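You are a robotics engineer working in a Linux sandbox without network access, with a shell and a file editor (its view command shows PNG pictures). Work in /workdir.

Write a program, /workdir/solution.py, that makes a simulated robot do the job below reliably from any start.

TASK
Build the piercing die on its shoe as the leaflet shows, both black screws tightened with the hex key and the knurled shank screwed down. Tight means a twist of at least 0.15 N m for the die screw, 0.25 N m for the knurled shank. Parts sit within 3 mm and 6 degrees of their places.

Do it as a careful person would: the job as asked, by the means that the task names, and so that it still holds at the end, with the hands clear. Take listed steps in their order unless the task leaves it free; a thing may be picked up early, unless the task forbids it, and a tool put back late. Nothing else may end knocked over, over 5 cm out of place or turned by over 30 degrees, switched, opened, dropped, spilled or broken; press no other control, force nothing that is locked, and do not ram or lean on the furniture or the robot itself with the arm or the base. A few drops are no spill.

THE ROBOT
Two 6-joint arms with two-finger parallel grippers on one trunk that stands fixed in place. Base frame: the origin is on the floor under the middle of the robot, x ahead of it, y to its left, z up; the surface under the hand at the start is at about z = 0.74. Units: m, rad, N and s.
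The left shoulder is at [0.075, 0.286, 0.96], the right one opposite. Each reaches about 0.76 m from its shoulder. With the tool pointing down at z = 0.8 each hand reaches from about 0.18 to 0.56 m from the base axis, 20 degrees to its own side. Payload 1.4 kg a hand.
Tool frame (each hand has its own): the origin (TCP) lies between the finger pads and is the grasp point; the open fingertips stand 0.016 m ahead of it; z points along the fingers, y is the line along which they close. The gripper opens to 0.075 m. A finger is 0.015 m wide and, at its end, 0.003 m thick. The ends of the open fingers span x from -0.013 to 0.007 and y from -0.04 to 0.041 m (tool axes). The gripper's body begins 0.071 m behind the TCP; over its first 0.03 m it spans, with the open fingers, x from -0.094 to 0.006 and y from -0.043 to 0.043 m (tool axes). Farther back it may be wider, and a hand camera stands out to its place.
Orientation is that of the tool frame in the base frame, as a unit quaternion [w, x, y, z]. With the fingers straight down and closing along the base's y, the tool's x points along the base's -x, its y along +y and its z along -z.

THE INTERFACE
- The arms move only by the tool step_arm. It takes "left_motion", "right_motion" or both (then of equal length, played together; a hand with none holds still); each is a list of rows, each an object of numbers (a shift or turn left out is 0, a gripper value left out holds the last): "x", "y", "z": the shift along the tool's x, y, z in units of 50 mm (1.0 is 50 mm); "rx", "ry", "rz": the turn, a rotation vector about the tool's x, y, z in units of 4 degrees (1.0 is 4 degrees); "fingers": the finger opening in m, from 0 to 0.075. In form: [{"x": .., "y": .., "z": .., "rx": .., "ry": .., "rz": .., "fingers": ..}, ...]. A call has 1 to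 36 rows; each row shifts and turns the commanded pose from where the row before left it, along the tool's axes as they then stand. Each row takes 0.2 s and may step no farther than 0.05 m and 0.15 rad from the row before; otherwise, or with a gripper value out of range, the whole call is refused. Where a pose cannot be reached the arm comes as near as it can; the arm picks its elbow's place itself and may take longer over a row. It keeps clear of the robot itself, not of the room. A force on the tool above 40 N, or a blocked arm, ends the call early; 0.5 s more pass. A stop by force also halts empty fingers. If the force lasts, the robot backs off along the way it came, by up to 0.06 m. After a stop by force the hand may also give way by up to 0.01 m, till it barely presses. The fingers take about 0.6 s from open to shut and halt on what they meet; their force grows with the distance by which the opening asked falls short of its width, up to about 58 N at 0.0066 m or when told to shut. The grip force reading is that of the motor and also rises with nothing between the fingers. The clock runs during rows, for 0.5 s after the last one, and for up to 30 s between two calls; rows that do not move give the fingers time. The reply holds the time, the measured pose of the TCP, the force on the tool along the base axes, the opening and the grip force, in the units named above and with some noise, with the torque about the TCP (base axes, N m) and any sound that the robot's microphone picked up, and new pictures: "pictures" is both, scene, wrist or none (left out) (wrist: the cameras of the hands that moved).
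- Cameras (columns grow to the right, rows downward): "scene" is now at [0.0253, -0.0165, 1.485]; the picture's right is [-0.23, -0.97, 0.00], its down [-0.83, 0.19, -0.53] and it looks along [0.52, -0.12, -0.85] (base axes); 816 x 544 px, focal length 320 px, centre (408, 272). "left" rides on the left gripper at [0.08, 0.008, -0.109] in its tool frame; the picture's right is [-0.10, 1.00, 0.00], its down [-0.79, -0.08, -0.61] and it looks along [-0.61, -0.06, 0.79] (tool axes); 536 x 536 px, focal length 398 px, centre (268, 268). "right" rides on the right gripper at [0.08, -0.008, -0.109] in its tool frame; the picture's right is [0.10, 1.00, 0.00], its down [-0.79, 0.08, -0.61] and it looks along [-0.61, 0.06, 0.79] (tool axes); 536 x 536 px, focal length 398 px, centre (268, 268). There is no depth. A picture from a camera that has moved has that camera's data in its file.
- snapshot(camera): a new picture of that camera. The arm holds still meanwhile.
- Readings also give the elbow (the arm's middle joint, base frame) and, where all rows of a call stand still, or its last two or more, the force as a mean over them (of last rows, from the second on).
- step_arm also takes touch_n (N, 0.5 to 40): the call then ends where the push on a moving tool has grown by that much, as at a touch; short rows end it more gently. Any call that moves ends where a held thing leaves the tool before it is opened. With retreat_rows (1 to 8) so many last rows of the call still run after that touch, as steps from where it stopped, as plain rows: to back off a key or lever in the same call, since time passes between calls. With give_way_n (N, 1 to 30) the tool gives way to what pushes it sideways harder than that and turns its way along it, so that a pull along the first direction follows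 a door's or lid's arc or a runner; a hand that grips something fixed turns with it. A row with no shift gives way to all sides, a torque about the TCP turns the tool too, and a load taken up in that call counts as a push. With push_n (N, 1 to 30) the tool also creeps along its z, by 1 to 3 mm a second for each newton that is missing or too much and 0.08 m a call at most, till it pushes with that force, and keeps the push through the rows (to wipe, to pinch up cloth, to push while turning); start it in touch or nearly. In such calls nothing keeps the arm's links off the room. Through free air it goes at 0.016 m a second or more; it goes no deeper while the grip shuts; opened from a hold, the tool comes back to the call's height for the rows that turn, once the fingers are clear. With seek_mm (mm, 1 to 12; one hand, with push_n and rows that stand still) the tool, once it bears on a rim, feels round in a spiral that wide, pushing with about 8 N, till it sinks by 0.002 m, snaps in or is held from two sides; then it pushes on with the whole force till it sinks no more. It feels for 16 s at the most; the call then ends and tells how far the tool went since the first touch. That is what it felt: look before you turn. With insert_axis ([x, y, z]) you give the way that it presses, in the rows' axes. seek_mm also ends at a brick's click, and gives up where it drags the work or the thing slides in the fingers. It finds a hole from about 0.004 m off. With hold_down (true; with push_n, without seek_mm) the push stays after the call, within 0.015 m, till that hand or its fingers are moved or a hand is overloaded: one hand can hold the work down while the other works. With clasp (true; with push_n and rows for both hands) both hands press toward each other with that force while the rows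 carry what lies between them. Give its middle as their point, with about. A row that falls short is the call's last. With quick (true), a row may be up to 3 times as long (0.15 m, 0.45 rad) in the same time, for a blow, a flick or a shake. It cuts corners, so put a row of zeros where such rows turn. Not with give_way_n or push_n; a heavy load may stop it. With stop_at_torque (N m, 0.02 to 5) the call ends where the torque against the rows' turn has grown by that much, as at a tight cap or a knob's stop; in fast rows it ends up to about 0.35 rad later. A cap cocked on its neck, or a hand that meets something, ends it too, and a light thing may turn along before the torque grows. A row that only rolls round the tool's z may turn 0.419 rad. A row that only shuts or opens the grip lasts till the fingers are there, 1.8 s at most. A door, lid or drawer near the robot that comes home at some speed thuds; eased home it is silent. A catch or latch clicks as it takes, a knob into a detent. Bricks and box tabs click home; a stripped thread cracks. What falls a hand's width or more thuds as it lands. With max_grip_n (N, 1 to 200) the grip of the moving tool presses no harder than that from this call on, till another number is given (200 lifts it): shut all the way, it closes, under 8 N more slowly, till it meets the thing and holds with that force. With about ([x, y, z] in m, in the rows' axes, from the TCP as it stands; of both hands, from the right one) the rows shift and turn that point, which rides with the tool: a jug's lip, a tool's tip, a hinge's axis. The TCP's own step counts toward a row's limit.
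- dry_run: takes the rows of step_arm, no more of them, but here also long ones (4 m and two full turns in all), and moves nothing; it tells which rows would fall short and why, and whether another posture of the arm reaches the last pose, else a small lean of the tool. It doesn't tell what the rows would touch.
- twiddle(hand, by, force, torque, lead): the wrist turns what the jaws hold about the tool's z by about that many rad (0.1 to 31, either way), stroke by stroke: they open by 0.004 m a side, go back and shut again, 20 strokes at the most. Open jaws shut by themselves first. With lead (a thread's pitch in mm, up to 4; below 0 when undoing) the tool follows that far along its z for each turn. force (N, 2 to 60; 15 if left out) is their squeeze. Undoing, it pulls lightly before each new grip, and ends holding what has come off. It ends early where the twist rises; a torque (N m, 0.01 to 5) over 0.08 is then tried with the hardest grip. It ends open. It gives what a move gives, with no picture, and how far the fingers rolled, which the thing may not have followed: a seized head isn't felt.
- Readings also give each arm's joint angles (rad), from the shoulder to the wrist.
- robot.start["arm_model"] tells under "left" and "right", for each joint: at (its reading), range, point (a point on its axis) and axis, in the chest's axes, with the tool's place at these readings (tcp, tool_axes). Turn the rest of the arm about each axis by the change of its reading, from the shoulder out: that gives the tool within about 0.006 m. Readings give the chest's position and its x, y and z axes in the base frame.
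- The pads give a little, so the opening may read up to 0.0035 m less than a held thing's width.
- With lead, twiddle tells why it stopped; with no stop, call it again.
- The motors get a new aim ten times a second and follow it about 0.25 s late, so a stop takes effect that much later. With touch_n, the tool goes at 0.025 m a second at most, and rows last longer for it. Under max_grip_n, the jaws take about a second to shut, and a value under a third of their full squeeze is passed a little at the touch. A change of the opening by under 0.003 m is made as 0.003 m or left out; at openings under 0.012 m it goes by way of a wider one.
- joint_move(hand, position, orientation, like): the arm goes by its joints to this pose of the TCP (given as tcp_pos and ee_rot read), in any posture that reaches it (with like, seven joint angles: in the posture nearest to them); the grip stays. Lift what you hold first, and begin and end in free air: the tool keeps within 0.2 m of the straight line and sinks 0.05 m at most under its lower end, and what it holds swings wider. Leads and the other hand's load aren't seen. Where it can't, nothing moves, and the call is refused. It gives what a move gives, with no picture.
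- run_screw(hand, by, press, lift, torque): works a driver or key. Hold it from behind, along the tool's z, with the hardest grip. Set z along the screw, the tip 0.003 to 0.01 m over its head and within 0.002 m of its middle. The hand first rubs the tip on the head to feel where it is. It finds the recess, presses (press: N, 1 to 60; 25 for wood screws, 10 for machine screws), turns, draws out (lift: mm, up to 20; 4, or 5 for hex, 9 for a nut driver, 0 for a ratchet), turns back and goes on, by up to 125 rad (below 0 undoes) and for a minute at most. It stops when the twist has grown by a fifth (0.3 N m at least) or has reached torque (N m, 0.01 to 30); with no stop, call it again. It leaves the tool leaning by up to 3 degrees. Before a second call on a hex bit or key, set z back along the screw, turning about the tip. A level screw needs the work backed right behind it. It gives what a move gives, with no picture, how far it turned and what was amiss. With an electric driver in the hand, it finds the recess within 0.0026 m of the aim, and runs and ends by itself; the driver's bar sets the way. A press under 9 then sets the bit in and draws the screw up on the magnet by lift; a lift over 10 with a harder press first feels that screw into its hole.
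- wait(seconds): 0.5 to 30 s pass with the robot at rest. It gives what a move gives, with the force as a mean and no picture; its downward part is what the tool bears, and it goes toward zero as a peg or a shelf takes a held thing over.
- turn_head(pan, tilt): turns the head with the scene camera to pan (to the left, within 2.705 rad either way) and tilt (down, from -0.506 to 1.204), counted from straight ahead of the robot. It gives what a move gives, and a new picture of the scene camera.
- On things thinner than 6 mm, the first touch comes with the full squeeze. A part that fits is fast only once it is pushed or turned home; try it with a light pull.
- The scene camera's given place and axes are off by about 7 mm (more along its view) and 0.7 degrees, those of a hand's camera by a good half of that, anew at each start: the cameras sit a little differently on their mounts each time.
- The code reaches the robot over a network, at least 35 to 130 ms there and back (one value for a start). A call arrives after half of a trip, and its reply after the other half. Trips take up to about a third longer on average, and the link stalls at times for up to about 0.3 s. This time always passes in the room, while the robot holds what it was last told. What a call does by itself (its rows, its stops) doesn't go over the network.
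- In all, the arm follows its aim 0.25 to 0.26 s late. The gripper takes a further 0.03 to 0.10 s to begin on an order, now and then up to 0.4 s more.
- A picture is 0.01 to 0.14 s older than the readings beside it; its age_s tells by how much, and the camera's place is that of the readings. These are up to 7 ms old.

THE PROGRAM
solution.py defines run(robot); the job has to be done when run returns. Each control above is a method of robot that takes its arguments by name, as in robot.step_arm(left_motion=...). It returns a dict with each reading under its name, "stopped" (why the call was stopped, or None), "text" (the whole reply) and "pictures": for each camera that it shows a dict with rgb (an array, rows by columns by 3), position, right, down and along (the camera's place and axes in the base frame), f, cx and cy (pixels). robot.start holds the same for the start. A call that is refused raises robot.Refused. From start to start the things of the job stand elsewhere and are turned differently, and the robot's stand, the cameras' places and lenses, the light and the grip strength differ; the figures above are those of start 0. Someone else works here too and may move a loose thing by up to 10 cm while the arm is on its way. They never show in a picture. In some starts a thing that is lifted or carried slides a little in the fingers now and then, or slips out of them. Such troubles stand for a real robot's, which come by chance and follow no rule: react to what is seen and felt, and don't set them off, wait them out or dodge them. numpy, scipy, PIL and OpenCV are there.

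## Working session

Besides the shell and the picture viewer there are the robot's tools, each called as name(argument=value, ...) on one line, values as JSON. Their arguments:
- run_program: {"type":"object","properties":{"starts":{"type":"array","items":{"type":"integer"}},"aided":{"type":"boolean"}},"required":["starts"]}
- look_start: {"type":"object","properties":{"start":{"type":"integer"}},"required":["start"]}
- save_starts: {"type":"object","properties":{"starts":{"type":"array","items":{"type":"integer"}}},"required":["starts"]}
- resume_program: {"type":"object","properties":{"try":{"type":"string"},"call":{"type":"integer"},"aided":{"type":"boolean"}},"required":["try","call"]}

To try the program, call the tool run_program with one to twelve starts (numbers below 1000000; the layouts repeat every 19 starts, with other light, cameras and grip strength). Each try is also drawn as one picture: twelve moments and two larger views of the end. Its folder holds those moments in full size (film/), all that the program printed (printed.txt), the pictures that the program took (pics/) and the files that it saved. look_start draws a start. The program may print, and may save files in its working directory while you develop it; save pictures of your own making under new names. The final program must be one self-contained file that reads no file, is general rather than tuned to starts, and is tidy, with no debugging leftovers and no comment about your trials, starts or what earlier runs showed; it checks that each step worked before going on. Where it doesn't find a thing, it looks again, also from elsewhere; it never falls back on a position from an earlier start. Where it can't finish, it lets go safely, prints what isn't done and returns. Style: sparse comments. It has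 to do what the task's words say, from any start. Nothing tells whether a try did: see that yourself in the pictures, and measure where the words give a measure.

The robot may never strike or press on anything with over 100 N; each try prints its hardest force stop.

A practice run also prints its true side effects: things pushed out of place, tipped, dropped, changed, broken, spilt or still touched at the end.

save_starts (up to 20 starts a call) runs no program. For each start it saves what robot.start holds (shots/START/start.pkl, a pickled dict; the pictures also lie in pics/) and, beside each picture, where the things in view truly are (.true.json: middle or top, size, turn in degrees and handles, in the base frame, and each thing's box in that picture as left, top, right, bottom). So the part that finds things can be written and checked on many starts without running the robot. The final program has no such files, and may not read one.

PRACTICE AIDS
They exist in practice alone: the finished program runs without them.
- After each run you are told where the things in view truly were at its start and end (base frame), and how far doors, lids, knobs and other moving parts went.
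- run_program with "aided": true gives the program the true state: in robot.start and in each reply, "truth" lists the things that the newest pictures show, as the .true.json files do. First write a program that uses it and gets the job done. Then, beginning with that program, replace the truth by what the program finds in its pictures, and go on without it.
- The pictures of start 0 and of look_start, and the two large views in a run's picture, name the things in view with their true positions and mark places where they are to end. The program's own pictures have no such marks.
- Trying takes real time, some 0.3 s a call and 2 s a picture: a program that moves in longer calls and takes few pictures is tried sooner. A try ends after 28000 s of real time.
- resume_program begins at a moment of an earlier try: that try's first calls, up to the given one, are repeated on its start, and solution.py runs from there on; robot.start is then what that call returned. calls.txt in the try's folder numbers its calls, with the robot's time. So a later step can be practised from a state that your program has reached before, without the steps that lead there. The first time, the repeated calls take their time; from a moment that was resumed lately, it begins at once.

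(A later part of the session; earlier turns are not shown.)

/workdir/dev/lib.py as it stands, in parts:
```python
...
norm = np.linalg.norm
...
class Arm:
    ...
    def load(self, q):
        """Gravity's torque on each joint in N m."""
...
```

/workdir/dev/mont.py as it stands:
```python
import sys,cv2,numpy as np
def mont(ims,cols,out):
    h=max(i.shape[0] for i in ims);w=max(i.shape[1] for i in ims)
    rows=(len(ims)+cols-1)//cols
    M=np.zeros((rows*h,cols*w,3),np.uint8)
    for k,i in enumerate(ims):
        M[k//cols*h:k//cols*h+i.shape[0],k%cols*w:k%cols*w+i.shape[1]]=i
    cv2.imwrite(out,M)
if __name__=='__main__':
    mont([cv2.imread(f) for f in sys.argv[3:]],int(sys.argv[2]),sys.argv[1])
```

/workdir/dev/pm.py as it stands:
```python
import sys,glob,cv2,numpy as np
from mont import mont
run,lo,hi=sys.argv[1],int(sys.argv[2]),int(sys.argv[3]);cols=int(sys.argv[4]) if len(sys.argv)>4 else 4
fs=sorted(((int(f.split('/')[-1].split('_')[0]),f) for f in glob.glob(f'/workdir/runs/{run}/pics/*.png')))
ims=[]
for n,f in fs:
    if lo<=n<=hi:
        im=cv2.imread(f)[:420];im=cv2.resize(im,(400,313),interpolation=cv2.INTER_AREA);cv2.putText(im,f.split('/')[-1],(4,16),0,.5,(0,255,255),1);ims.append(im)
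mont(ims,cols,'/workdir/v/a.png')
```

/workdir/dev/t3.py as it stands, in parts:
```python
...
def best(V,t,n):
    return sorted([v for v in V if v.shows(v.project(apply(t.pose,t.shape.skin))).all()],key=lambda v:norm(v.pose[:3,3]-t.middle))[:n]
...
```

View /workdir/v/a.png

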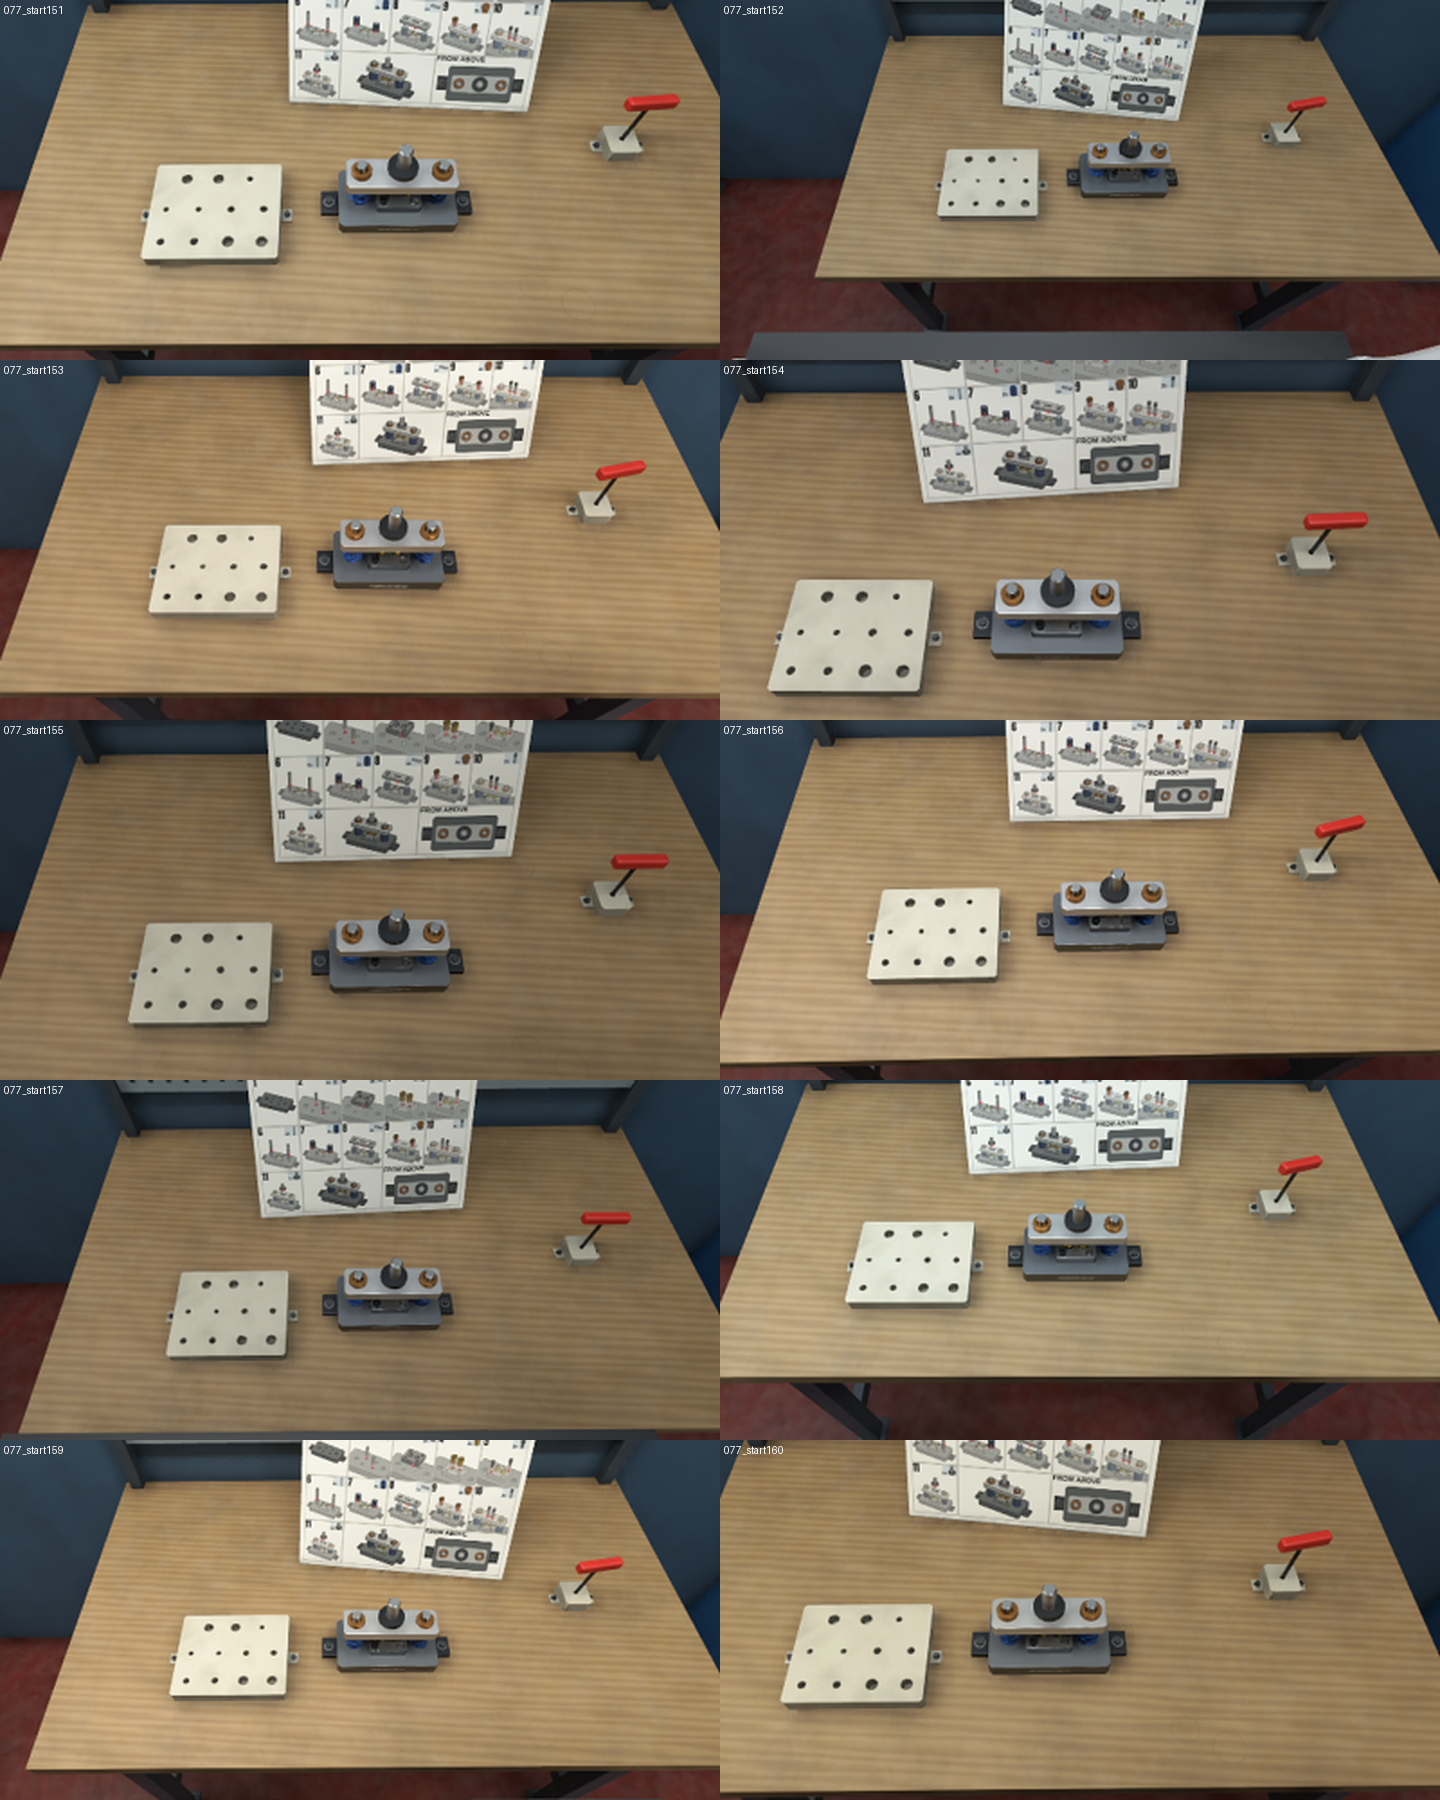

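View /workdir/runs/077_start156/film.png

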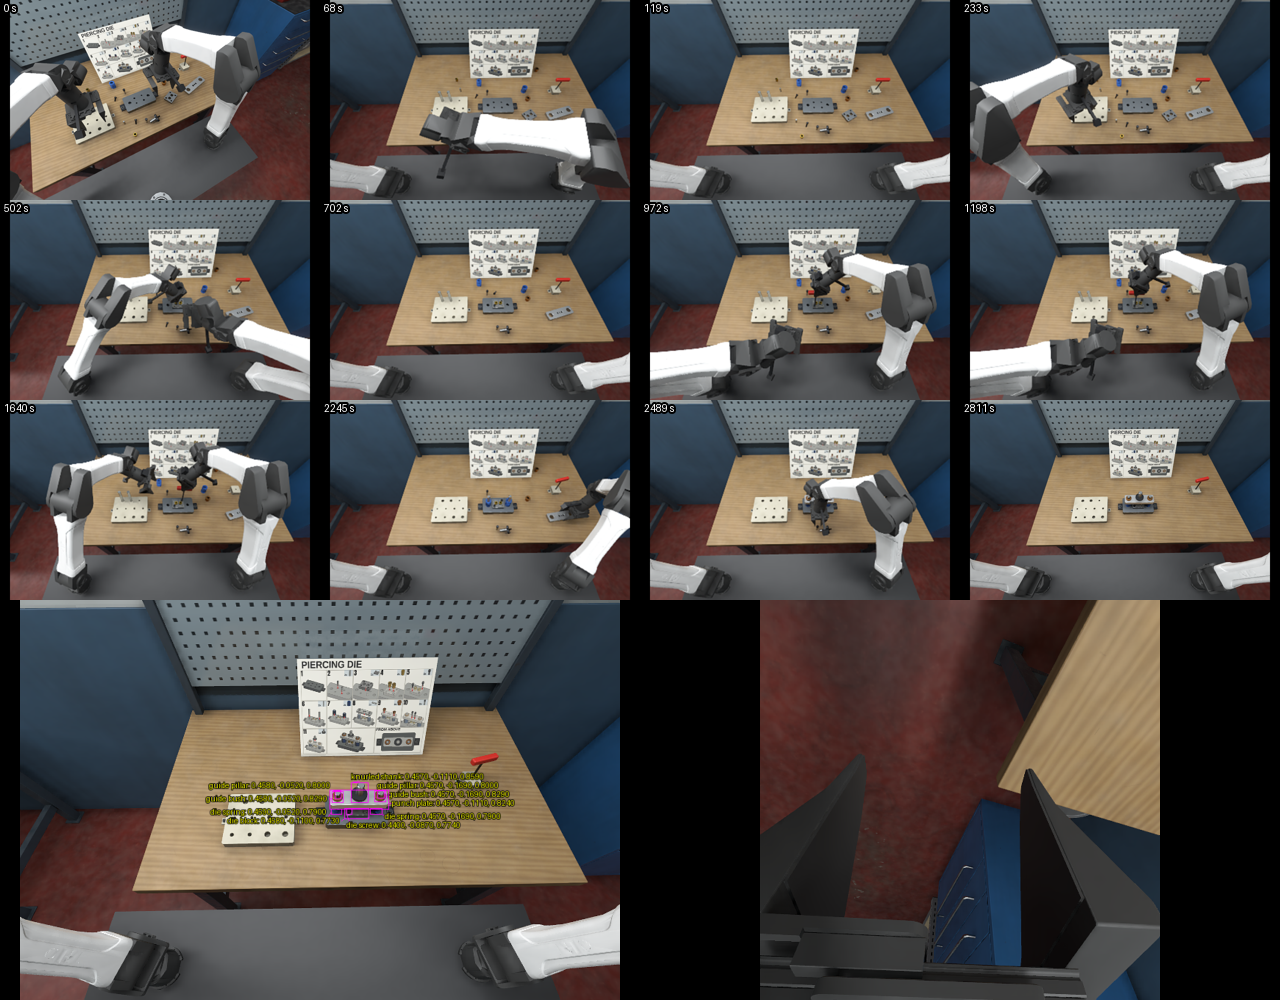

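```bash
cd /workdir/dev; export OMP_NUM_THREADS=1; cat > hid.py <<'E'
import glob,cv2,json,numpy as np,sys
from mont import mont
shoe={151:(.458,-.11),152:(.508,-.16),153:(.458,-.11),154:(.358,-.01),155:(.408,-.11),156:(.458,-.11),157:(.408,-.11),158:(.508,-.06),159:(.458,-.11),160:(.458,-.01)}
for name,(lo,hi),z,az in (('a',(.74,.82),.785,None),('b',(.985,1.01),.81,'low')):
    ims=[]
    for s,c in shoe.items():
        fs=sorted((int(f.split('/')[-1].split('_')[0]),f) for f in glob.glob(f'/workdir/runs/077_start{s}/pics/*.png') if 'scene' not in f)
        N=fs[-1][0];best=[]
        for n,f in fs:
            if not (lo-(.06 if az else 0))*N<=n<=hi*N: continue
            j=json.load(open(f[:-4]+'.json'));p=np.array([*c,z])-j['position'];d=p@j['along']
            if d<.1: continue
            u,v=j['cx']+j['f']*(p@j['right'])/d,j['cy']+j['f']*(p@j['down'])/d
            r=np.linalg.norm(p);el=-p[2]/r
            if 90<u<450 and 60<v<300: best.append((r+(el*.6 if az else -el*.1)-.25*abs(p[0])/r,n,f,u,v,d))
        for _,n,f,u,v,d in sorted(best)[:2]:
            im=cv2.imread(f);k=d*480/398/.16/ d/d*d if False else 480*d/398/.17
            M=np.array([[k,0,180-k*u],[0,k,140-k*v]]);im=cv2.warpAffine(im,M,(360,280),flags=cv2.INTER_CUBIC)
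            im=(255*(im/255.)**.75).astype(np.uint8);cv2.putText(im,f'{s} {n}',(4,16),0,.5,(0,255,255),1);ims.append(im)
    mont(ims,4,f'/workdir/v/{name}.png');print(len(ims))
E
python hid.py
```

```text
20
20
```

View /workdir/v/a.png

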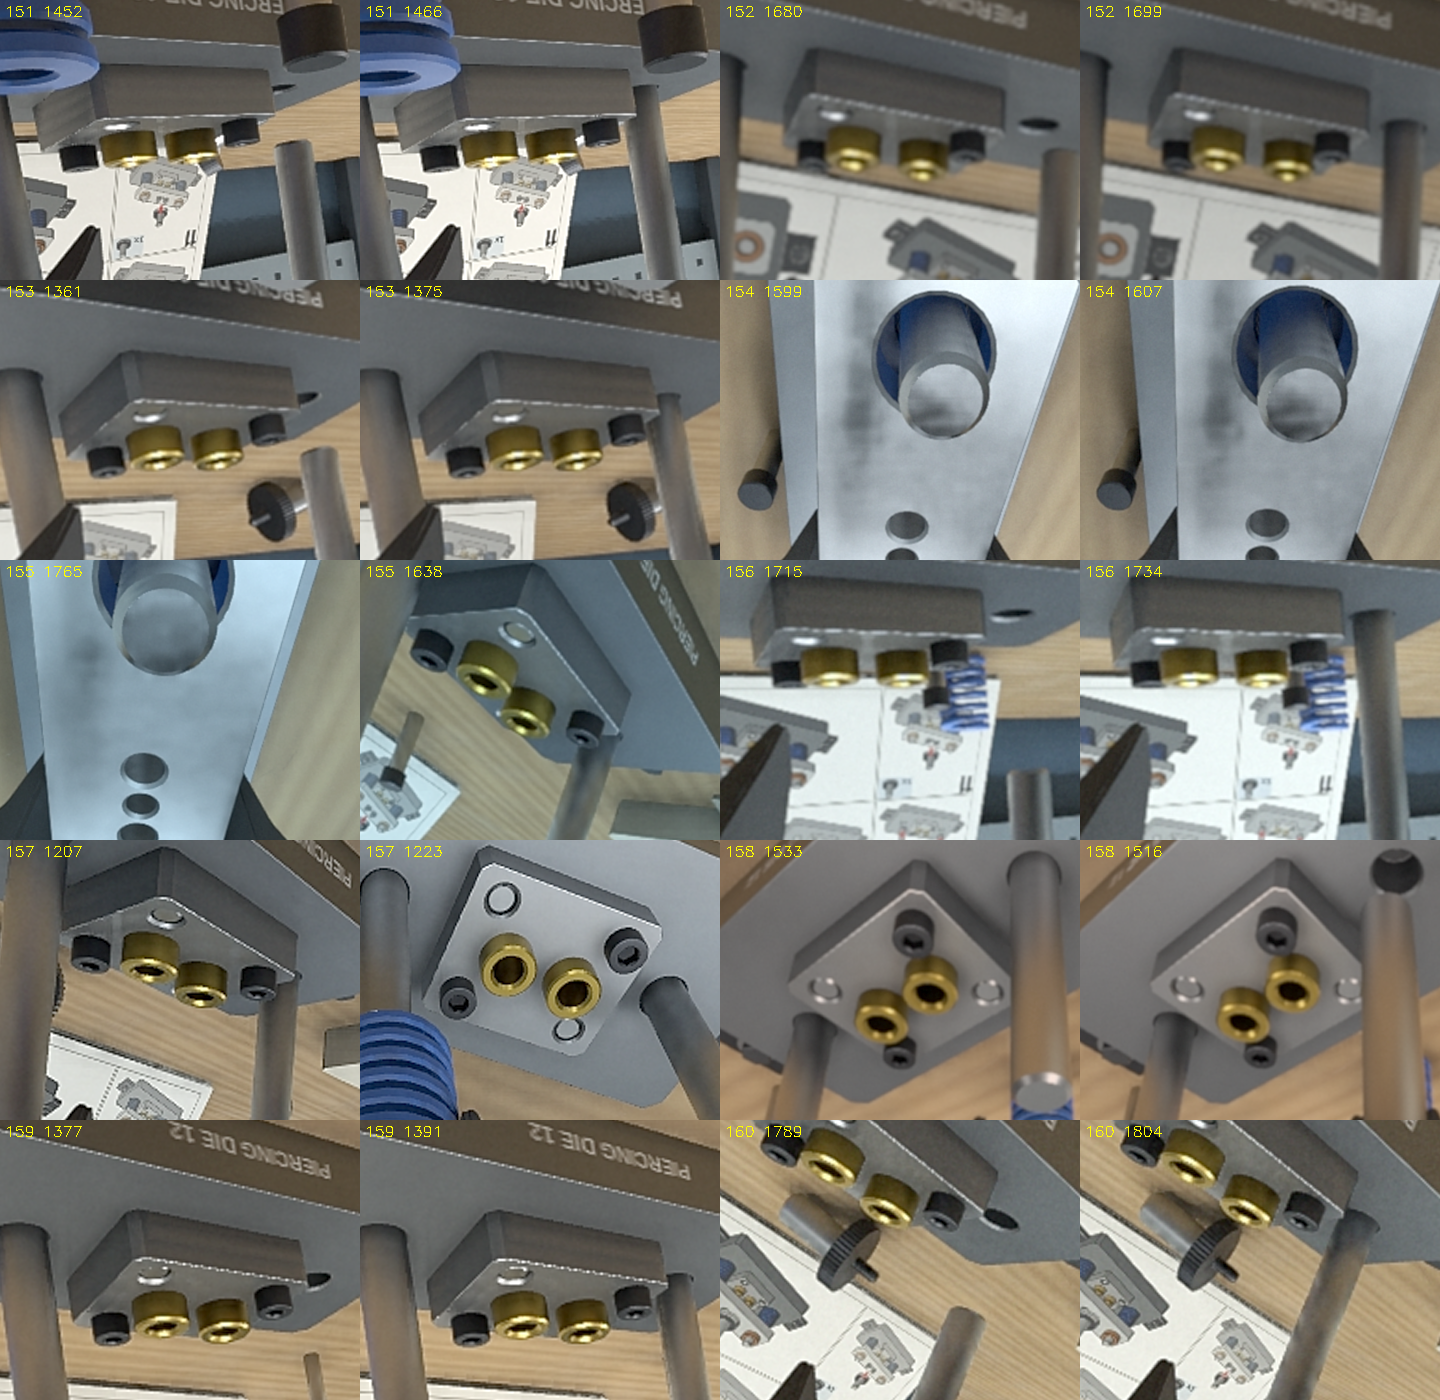

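View /workdir/v/b.png

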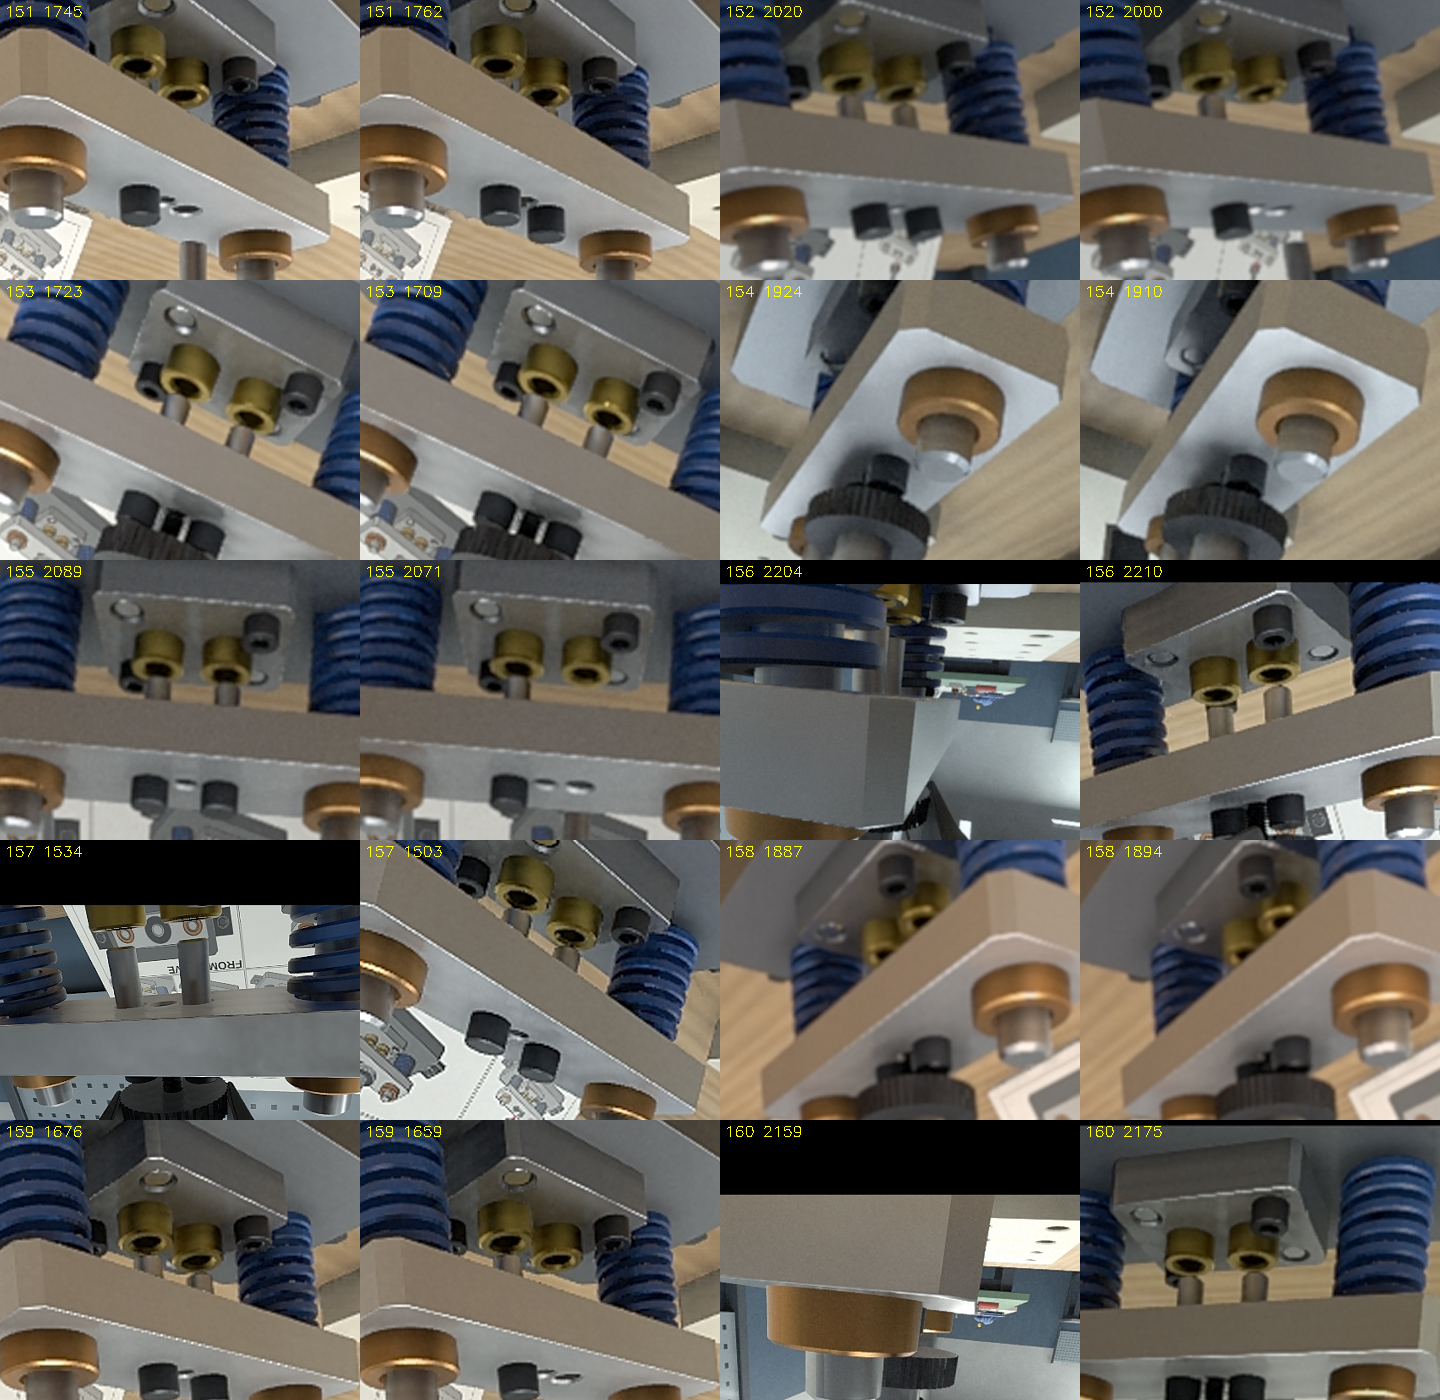

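```bash
cd /workdir; sed -n 1,350p solution.py; grep -n "#" solution.py | grep -v -- "-----"
```

```text
"""Builds the piercing die on its shoe.

Lengths are in mm. The world frame is the base frame with z = 0 on the bench top.
"""
from collections import Counter
from contextlib import suppress
from functools import cache
from itertools import combinations, compress, pairwise, product

import cv2
import numpy as np
from scipy.optimize import least_squares, milp
from scipy.spatial.transform import Rotation

cv2.setNumThreads(1)
rad = np.radians
norm = np.linalg.norm
BENCH = np.array([0, 0, 740.0])
UP = np.array([0, 0, 1.0])


class Trouble(Exception):
    """A step did not work out."""


class Lost(Exception):
    """A thing is no longer where it was thought to be."""

    def __init__(self, thing, how):
        super().__init__(f'the {thing.kind} {how}')
        self.thing = thing


# ---------------------------------------------------------------- geometry

def shift(x=0.0, y=0.0, z=0.0):
    return np.array([[1, 0, 0, x], [0, 1, 0, y], [0, 0, 1, z], [0, 0, 0, 1.0]])


def rot_x(a):
    c, s = np.cos(a), np.sin(a)
    return np.array([[1, 0, 0, 0], [0, c, -s, 0], [0, s, c, 0], [0, 0, 0, 1]])


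def rot_y(a):
    c, s = np.cos(a), np.sin(a)
    return np.array([[c, 0, s, 0], [0, 1, 0, 0], [-s, 0, c, 0], [0, 0, 0, 1]])


def rot_z(a):
    c, s = np.cos(a), np.sin(a)
    return np.array([[c, -s, 0, 0], [s, c, 0, 0], [0, 0, 1, 0], [0, 0, 0, 1]])


def frame(R, p):
    T = np.eye(4)
    T[:3, :3], T[:3, 3] = R, p
    return T


def inverse(T):
    return frame(T[:3, :3].T, -T[:3, 3] @ T[:3, :3])


def apply(T, points):
    return np.asarray(points) @ T[:3, :3].T + T[:3, 3]


def twist(x):
    """Pose from a shift and a rotation vector."""
    return frame(cv2.Rodrigues(np.array(x[3:6], float))[0], x[:3])


def untwist(T):
    return np.r_[T[:3, 3], Rotation.from_matrix(T[:3, :3]).as_rotvec()]


def adjoint(T):
    A = np.zeros((6, 6))
    A[:3, :3] = A[3:, 3:] = T[:3, :3]
    A[:3, 3:] = np.cross(T[:3, 3], T[:3, :3], axisb=0, axisc=0)
    return A


def flat(x, y, yaw=0.0, z=0.0):
    return shift(x, y, z) @ rot_z(yaw)


def about(point, angle):
    """A turn about the upright line through a point."""
    return shift(*point) @ rot_z(angle) @ shift(*-point)


def yaw_of(T):
    return np.arctan2(T[1, 0], T[0, 0])


def wrap(a, period=2 * np.pi):
    return (a + period / 2) % period - period / 2


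def unit(v):
    return v / np.maximum(norm(v, axis=-1, keepdims=True), 1e-9)


DOWN = np.diag([-1.0, 1, -1, 1])


def pointing(heading, tilt):
    """Tool turned down, its fingers leaning by tilt toward heading, the camera on the other side."""
    return rot_z(heading) @ rot_y(-tilt) @ DOWN


# ---------------------------------------------------------------- arms

WRIST = np.array([44, 0, 166.3])
UPPER, FORE, CRANK = 264.0, np.hypot(245, 60), np.arctan2(245, 60)
JOINT_AXES = (2, 1, 1, 1, 0, 2)
LINK_MASS = np.array([0, 1.0, 0.8, 0.4, 0, 0.9])
# Slices of a finger along the tool's z: (z, lowest x, thickness). Its straight edge is at x = 7.
FINGER = np.array([(16, -3, 3), (0, -19, 6.5), (-20, -38, 14), (-35, -56, 24), (-45, -76, 33), (-60, -94, 36)])
# An arm's errors: joint zeros, sag of joints 2 to 5, backlash of joint 1, shoulder pose, camera pose.
ZERO, SAG, LASH, MOUNT, CAMERA = slice(0, 6), slice(6, 10), 10, slice(11, 17), slice(17, 23)
ERROR_MEAN = np.r_[np.zeros(6), rad([0.05, 0.22, 0.4, 1.5]), rad(0.06), 0, 0, 2, 0, rad(-0.55), np.zeros(7)]
ERROR_SPREAD = np.r_[rad([1.8] * 6), rad([0.1, 0.15, 0.4, 0.8]), rad(0.03),
                     5, 5, 5, rad([0.4, 0.4, 0.01]), 5, 5, 5, rad([0.6] * 3)]


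class Arm:
    """Kinematics of one arm, with a model of how its true pose differs from its readings."""

    def __init__(self, name, start):
        self.name = name
        self.side = 1 if name == 'left' else -1
        self.base = np.array([60, 300.0 * self.side, 220])
        swing = sorted((2.583 * self.side, -3.019 * self.side))
        self.low = np.array([swing[0], -1.536, 0.45, -1.536, -1.536, -2.059])
        self.high = np.array([swing[1], 2.059, 2.95, 1.536, 1.536, 2.059])
        self.slack, self.astray = 0.0, np.zeros(3)
        self.set_error(ERROR_MEAN)
        self.q = self.wood = None
        self.read(start)
        self.command = self.reading
        self.opening = self.width
        self.mount = inverse(self.reading) @ camera_frame(start['pictures'][name])

    def set_error(self, error):
        """Also ties the true poses to the arm's real footing, by taking the readings as right straight ahead."""
        self.error, ahead = error, self.around(0, 360, 100)
        true = self.true_chain(self.solve(ahead), 0)[6]
        self.footing = flat(*ahead[:2, 3], -error[0]) @ shift(*-true[:2, 3])

    def read(self, reply):
        w, x, y, z = reply[self.name + '_ee_rot']
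        self.reading = frame(Rotation.from_quat([x, y, z, w]).as_matrix(),
                             1000 * np.array(reply[self.name + '_tcp_pos']) - BENCH)
        self.force = np.array(reply[self.name + '_contact_force'])
        self.torque = np.array(reply[self.name + '_ft_torque'])
        self.width = 1000 * reply[self.name + '_gripper_width']
        q = self.solve(self.reading)
        if self.q is not None:
            self.slack = np.clip(self.slack - (q[0] - self.q[0]) / ERROR_MEAN[LASH], -1, 1)
        self.q = q

    def chain(self, q):
        """Frames of the six joints and of the tool."""
        frames = [shift(*self.base) @ rot_z(q[0])]
        for step in (shift(20) @ rot_y(q[1]), shift(z=UPPER) @ rot_y(q[2] - np.pi / 2),
                     shift(245, 0, 60) @ rot_y(q[3] - np.pi / 2), shift(z=-74) @ rot_x(q[4]),
                     rot_z(q[5]), DOWN @ shift(*WRIST)):
            frames.append(frames[-1] @ step)
        return np.array(frames)

    def solve(self, T, straightest=0.0):
        """Joint angles for one pose or many; the arm is stretched toward those that are too far."""
        x, y, z = np.moveaxis(T[..., :3, 3] - T[..., :3, :3] @ WRIST - self.base, -1, 0)
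        swing = np.arctan2(y, x)
        R = np.moveaxis(T[..., :3, :3] * (-1, 1, -1), (-2, -1), (0, 1))
        out, across = np.cos(swing) * R[0] + np.sin(swing) * R[1], np.cos(swing) * R[1] - np.sin(swing) * R[0]
        pitch = np.arctan2(out[2], R[2, 2])
        r, z = np.hypot(x, y) - 20 + 74 * np.sin(pitch), z + 74 * np.cos(pitch)
        bend = np.arccos(np.clip((r * r + z * z - UPPER ** 2 - FORE ** 2) / (2 * UPPER * FORE), -1, np.cos(straightest)))
        shoulder = np.arctan2(r, z) - np.arctan2(FORE * np.sin(bend), UPPER + FORE * np.cos(bend))
        elbow = bend - CRANK + np.pi / 2
        return np.stack([swing, shoulder, elbow, pitch - shoulder - elbow + np.pi,
                         np.arcsin(np.clip(-across[2], -1, 1)), np.arctan2(across[0], across[1])], -1)

    def load(self, q):
        """Gravity's torque on each joint in N m."""
        F = self.chain(q)
        p = F[:, :3, 3]
        centres = np.array([p[0], (p[1] + p[2]) / 2, (p[2] + p[3]) / 2, p[4], p[4], p[5] - 46 * F[5, :3, 2]])
        mass = np.cumsum(LINK_MASS[::-1])[::-1]
        lever = np.cumsum((centres * LINK_MASS[:, None])[::-1], 0)[::-1] - mass[:, None] * p[:6]
        axes = F[range(6), :3, JOINT_AXES]
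        return 0.0098 * (lever[:, 0] * axes[:, 1] - lever[:, 1] * axes[:, 0])

    def deflection(self, load, slack):
        d = self.error[ZERO].copy()
        d[1:5] += self.error[SAG] * load[1:5]
        d[0] += self.error[LASH] * slack
        return d

    def stand(self):
        return shift(*self.base + self.astray) @ twist(self.error[MOUNT]) @ shift(*-self.base)

    def true_chain(self, q, slack):
        return self.stand() @ self.chain(q + self.deflection(self.load(q), slack))

    @property
    def pose(self):
        return self.true_chain(self.q, self.slack)[6]

    @property
    def eye(self):
        """The camera's pose in the tool frame."""
        return self.mount @ twist(self.error[CAMERA])

    def joints_for(self, T):
        """The joint readings at which the tool is truly at T, or as near as they and the real joints allow."""
        straightest = self.low[2] + CRANK - np.pi / 2
        real = self.chain(np.clip(self.solve(self.footing @ T, straightest), self.low, self.high))[6]
        q = self.solve(inverse(self.footing @ self.stand()) @ real, straightest + self.error[2])
        return np.clip(q - self.deflection(self.load(q - self.deflection(self.load(q), 0)), 0), self.low, self.high)

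    def nearest(self, T):
        return T if self.margin(T) >= 0 else self.true_chain(self.joints_for(T), 0)[6]

    def margin(self, T):
        """How far the joints stay from their limits at one pose or many: in rad, or in dm of reach."""
        q = self.solve(np.array([inverse(self.stand()) @ T, self.footing @ T]))
        q[0] -= self.error[ZERO]
        room = np.minimum(q - self.low, self.high - q).min(0)
        return np.minimum(room.min(-1), room[..., 2] * (0.27 + 0.64 * abs(room[..., 2])))

    def camera_jacobian(self, q, slack):
        """The camera's pose, and its motion in its own frame for a change of each error."""
        F = self.true_chain(q, slack)
        camera = F[6] @ self.eye
        back = inverse(camera)
        joints = np.array([adjoint(back @ F[i])[:, 3 + JOINT_AXES[i]] for i in range(6)]).T
        return camera, np.c_[joints, joints[:, 1:5] * self.load(q)[1:5], joints[:, 0] * slack,
                             adjoint(back @ shift(*self.base)), np.eye(6)]

    def skeleton(self, T):
        """Spheres (x, y, z, radius) that cover the arm at a tool pose."""
        F = self.chain(self.solve(T))
        knots = np.vstack([F[1:3, :3, 3], apply(F[2], (60, 0, 60)), F[3:5, :3, 3],
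                           apply(F[6], [(88, 0, -114), (-44, 0, -70), (-5, 0, 0)])])
        columns = (*knots.T, (76, 82, 72, 68, 62, 20, 58, 38))
        return np.transpose([np.interp(np.arange(0, 7.1, 0.2), range(8), column) for column in columns])

    def around(self, swing, radius, z, tilt=0.0, roll=0.0):
        """Tool pose in cylinder coordinates about the shoulder; angles in degrees."""
        return (flat(*self.base[:2], rad(swing)) @ shift(radius, 0, z) @ rot_y(-rad(tilt))
                @ rot_z(rad(roll)) @ DOWN)

    def arc(self, A, B):
        """Poses from A to B that swing about the shoulder and turn each wrist joint evenly."""
        ends = []
        for T in (A, B):
            q = self.solve(T)
            local = apply(rot_z(-q[0]), T[:3, 3] - self.base)
            ends.append(np.r_[local, q[0], q[1] + q[2] + q[3] - np.pi, q[4], q[5]])
        change = ends[1] - ends[0]
        count = int(max(norm(change[:3]) + 500 * abs(change[3]), 300 * abs(change[3:]).sum()) / 25) + 1
        path = []
        for t in np.arange(1, count + 1) / count:
            x, y, z, swing, pitch, lean, roll = ends[0] + t * change
            path.append(shift(*self.base) @ rot_z(swing) @ shift(x, y, z) @ rot_y(pitch) @ rot_x(lean)
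                        @ rot_z(roll) @ DOWN)
        return path


# ---------------------------------------------------------------- pictures

def camera_frame(picture):
    u, _, v = np.linalg.svd(np.c_[picture['right'], picture['down'], picture['along']])
    return frame(u @ v, 1000 * np.array(picture['position']) - BENCH)


def sample(image, pixels):
    """Bilinear look-up at an array of (column, row)."""
    points = np.asarray(pixels, np.float32).reshape(-1, 2)
    count = len(points)
    grid = np.zeros((-(-count // 1024) * 1024 or 1024, 2), np.float32)
    grid[:count] = points
    values = cv2.remap(image, grid.reshape(-1, 1024, 2), None, cv2.INTER_LINEAR)
    return values.reshape(len(grid), *image.shape[2:])[:count].reshape(*np.shape(pixels)[:-1], *image.shape[2:])


class View:
    """A picture with its camera's pose; that of a hand camera follows the arm's calibration."""
    play, carries, screens = np.zeros((3, 3)), None, ()

    def __init__(self, picture, arm=None):
        self.rgb = np.ascontiguousarray(picture['rgb'])
        self.f = picture['f']
        self.centre = np.array([picture['cx'], picture['cy']]) - 0.5
        self.arm = arm
        self.pose = camera_frame(picture)
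        if arm:
            self.q, self.slack, self.width = arm.q, arm.slack, arm.width
        self.update()

    def update(self):
        self.free = np.zeros(self.rgb.shape[:2], np.uint8)
        self.free[2:-2, 2:-2] = 1
        if self.arm:
            self.tool = self.arm.true_chain(self.q, self.slack)[6]
            self.pose = self.tool @ self.arm.eye
            for side in (-1, 1):
                slices = [[(x, side * (self.width / 2 + y), z) for x, y in ((7, 0), (7, thick), (low, 0))]
                          for z, low, thick in FINGER]
                for a, b in zip(slices, slices[1:]):
                    self.hide(apply(self.tool, a + b), 4)
            self.hide(apply(self.tool, list(product((7,), (-150, 150), (-54, -105)))), 4)

    def hide(self, points, border=2):
        local = apply(inverse(self.pose), points)
        if (local[:, 2] > 5).all():
            hull = cv2.convexHull(np.round(self.pixels(local)).astype(np.int32))
            cv2.fillConvexPoly(self.free, hull, 0)
            cv2.polylines(self.free, [hull], True, 0, 2 * border)

    def pixels(self, local):
        return local[..., :2] / np.maximum(local[..., 2:], 1) * self.f + self.centre

    def project(self, points):
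        return self.pixels(apply(inverse(self.pose), points))

    def on_plane(self, pixels, z):
        rays = (np.asarray(pixels) - self.centre) / self.f @ self.pose[:3, :2].T + self.pose[:3, 2]
        return self.pose[:3, 3] + rays * (z - self.pose[2, 3]) / np.minimum(rays[..., 2:], -1e-3)

    def shows(self, pixels):
        return sample(self.free, pixels) > 0

    @property
    def image(self):
        return cv2.GaussianBlur(self.rgb.astype(np.float32), (0, 0), 0.7)


# ---------------------------------------------------------------- things

COLOURS = ['steel', 'polished', 'black', 'brass', 'bronze', 'blue', 'grey', 'bright', 'hole', 'cream', 'red']


def ring(x, y, z, radius, count=24):
    """Points on a level circle and their tangents."""
120:# Slices of a finger along the tool's z: (z, lowest x, thickness). Its straight edge is at x = 7.
122:# An arm's errors: joint zeros, sag of joints 2 to 5, backlash of joint 1, shoulder pose, camera pose.
479:# How far from upright a part comes to rest on a flat top, in degrees.
583:    if thing.kind == 'spring':  # its coil ends lie under its full height
651:            # Blur makes a part look a little thicker or thinner, in each view by its own amount.
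912:# Tones relative to the wood, as mixtures of (weight, mean, spread). Each colour has two looks: where it
913:# mirrors the room and where it mirrors the bench.
1462:        self.bench[self.bench[:, 0] > self.bench[:, 0].mean(), 0] -= 45  # posts stand on its back edge
1577:# Which solids of a part the fingers may take, and how far under their tops.
1800:                topples = on_head and tilt > 0  # the hand cannot lean far enough to lay it flat
1949:        if thing.kind == 'pillar' and fit.pose[2, 2] > 0.8:  # its sides look the same when it has sunk
1952:        if fit.support < 0.5 and len(views) > 1:  # the hand's own camera barely sees depth
1965:# Where a part is tried when it lands on the rim of its hole.
2430:# The leaflet's steps: part, its places on the shoe, height of its foot there, height of the mouth that it meets,
2431:# how early it may be let go, and the parts by which it is aimed.
```

```bash
cd /workdir/dev; export OMP_NUM_THREADS=1; python pm.py 077_start154 1490 1560 5; cp ../v/a.png ../v/b.png; ls ../runs/077_start155/pics | awk -F_ '$1>170 && $1<520' | sort -n | tr '\n' ' '; echo; ls ../runs/077_start155/film; python - <<'E'
import glob,cv2
from mont import mont
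fs=sorted(glob.glob('/workdir/runs/077_start155/film/*.png'))
ims=[]
for f in fs:
    im=cv2.resize(cv2.imread(f)[100:340,140:540],(480,288),interpolation=cv2.INTER_CUBIC);cv2.putText(im,f.split('/')[-1],(4,16),0,.5,(0,255,255),1);ims.append(im)
mont(ims,3,'/workdir/v/a.png')
E
```

```text
171_left.json 171_left.png 175_left.json 175_left.png 178_left.json 178_left.png 182_left.json 182_left.png 187_left.json 187_left.png 190_left.json 190_left.png 194_left.json 194_left.png 197_left.json 197_left.png 201_left.json 201_left.png 204_left.json 204_left.png 208_left.json 208_left.png 211_left.json 211_left.png 215_left.json 215_left.png 227_left.json 227_left.png 230_right.json 230_right.png 244_left.json 244_left.png 246_right.json 246_right.png 252_right.json 252_right.png 264_right.json 264_right.png 267_right.json 267_right.png 270_right.json 270_right.png 273_right.json 273_right.png 276_right.json 276_right.png 282_left.json 282_left.png 285_left.json 285_left.png 291_right.json 291_right.png 294_right.json 294_right.png 298_right.json 298_right.png 303_right.json 303_right.png 313_right.json 313_right.png 324_right.json 324_right.png 327_right.json 327_right.png 331_right.json 331_right.png 334_right.json 334_right.png 337_right.json 337_right.png 340_right.json 340_right.png 343_right.json 343_right.png 346_right.json 346_right.png 354_left.json 354_left.png 359_right.json 359_right.png 362_right.json 362_right.png 367_right.json 367_right.png 370_right.json 370_right.png 374_right.json 374_right.png 377_right.json 377_right.png 381_right.json 381_right.png 384_right.json 384_right.png 387_right.json 387_right.png 390_right.json 390_right.png 393_right.json 393_right.png 396_right.json 396_right.png 401_right.json 401_right.png 404_right.json 404_right.png 408_right.json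 408_right.png 411_right.json 411_right.png 414_right.json 414_right.png 417_right.json 417_right.png 421_right.json 421_right.png 424_right.json 424_right.png 429_left.json 429_left.png 432_left.json 432_left.png 436_left.json 436_left.png 442_right.json 442_right.png 453_right.json 453_right.png 456_left.json 456_left.png 461_left.json 461_left.png 475_right.json 475_right.png 477_left.json 477_left.png 481_left.json 481_left.png 485_right.json 485_right.png 495_right.json 495_right.png 499_left.json 499_left.png 510_right.json 510_right.png 512_left.json 512_left.png 517_right.json 517_right.png 
00_0s.png
01_52s.png
02_128s.png
03_203s.png
04_370s.png
05_806s.png
06_1007s.png
07_1382s.png
08_1701s.png
09_2091s.png
10_2863s.png
11_3132s.png
```

View /workdir/v/b.png

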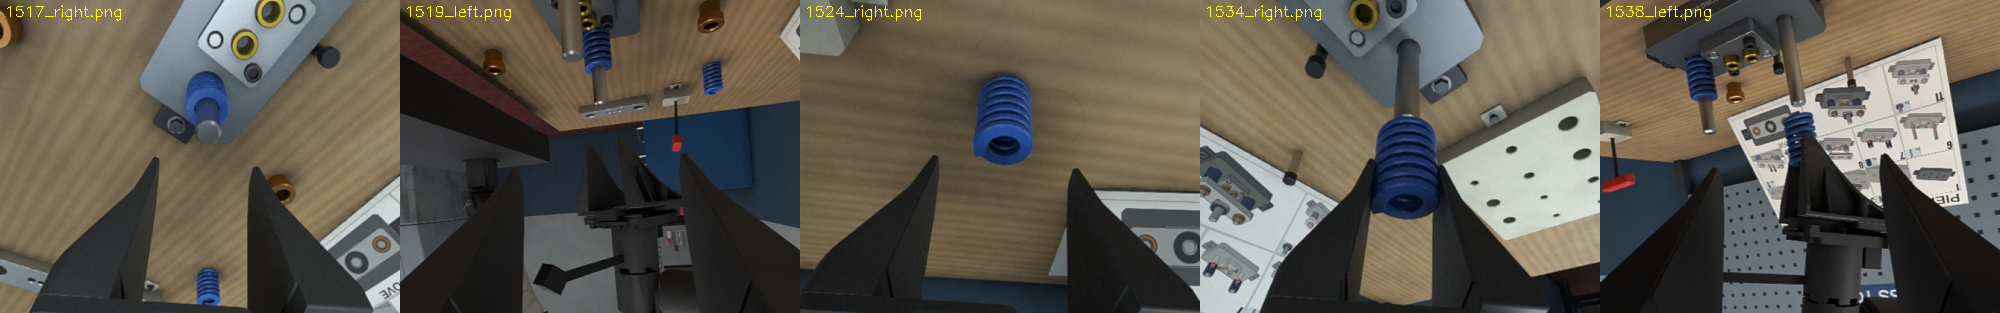

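View /workdir/v/a.png

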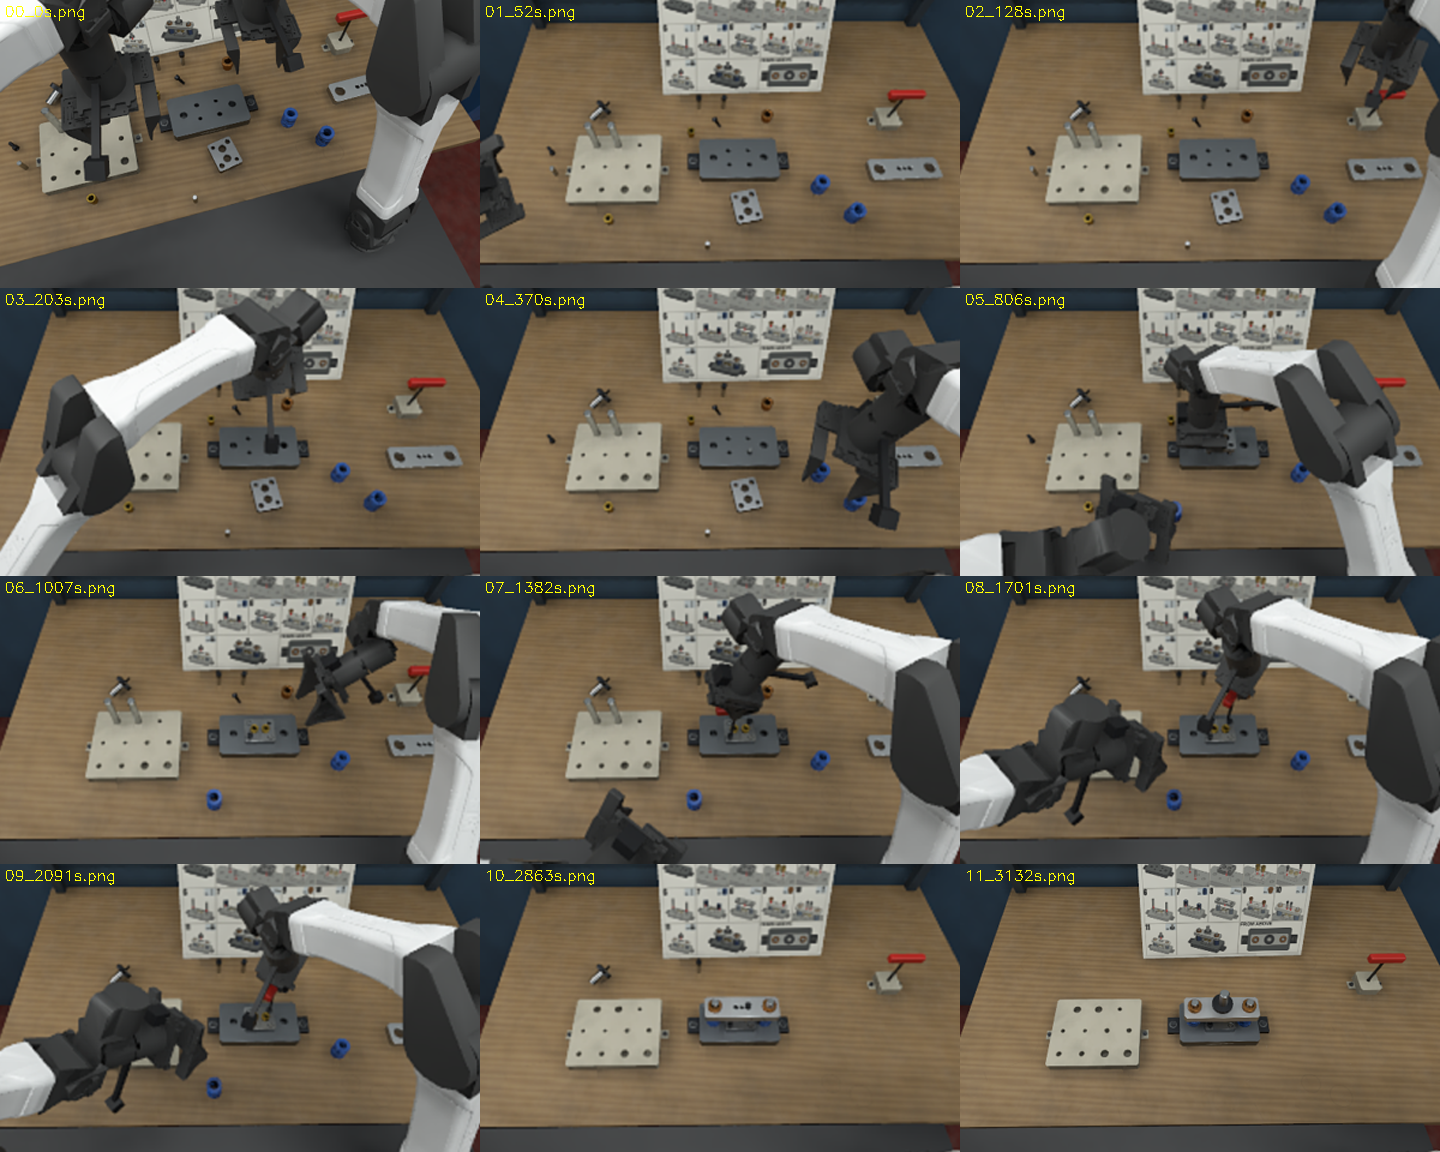

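```bash
cd /workdir/dev; export OMP_NUM_THREADS=1; python - <<'E'
import glob,cv2,json,numpy as np
from mont import mont
best=[]
for f in glob.glob('/workdir/runs/077_start154/pics/*.png'):
    n=int(f.split('/')[-1].split('_')[0])
    if 1380<n<1560 and 'scene' not in f:
        j=json.load(open(f[:-4]+'.json'));p=np.array([.358,-.01,.785])-j['position'];d=p@j['along']
        u,v=j['cx']+j['f']*(p@j['right'])/d,j['cy']+j['f']*(p@j['down'])/d
        if d>.1 and 60<u<480 and 30<v<330: best.append((n,f,u,v,d))
ims=[]
for n,f,u,v,d in sorted(best)[-12:]:
    k=480*d/398/.17;im=cv2.warpAffine(cv2.imread(f),np.array([[k,0,180-k*u],[0,k,140-k*v]]),(360,280),flags=cv2.INTER_CUBIC)
    im=(255*(im/255.)**.7).astype(np.uint8);cv2.putText(im,str(n),(4,16),0,.5,(0,255,255),1);ims.append(im)
mont(ims,4,'/workdir/v/a.png')
E
cd ..; cmp solution.py runs/077_start151/solution.py && echo same
```

```text
same
```

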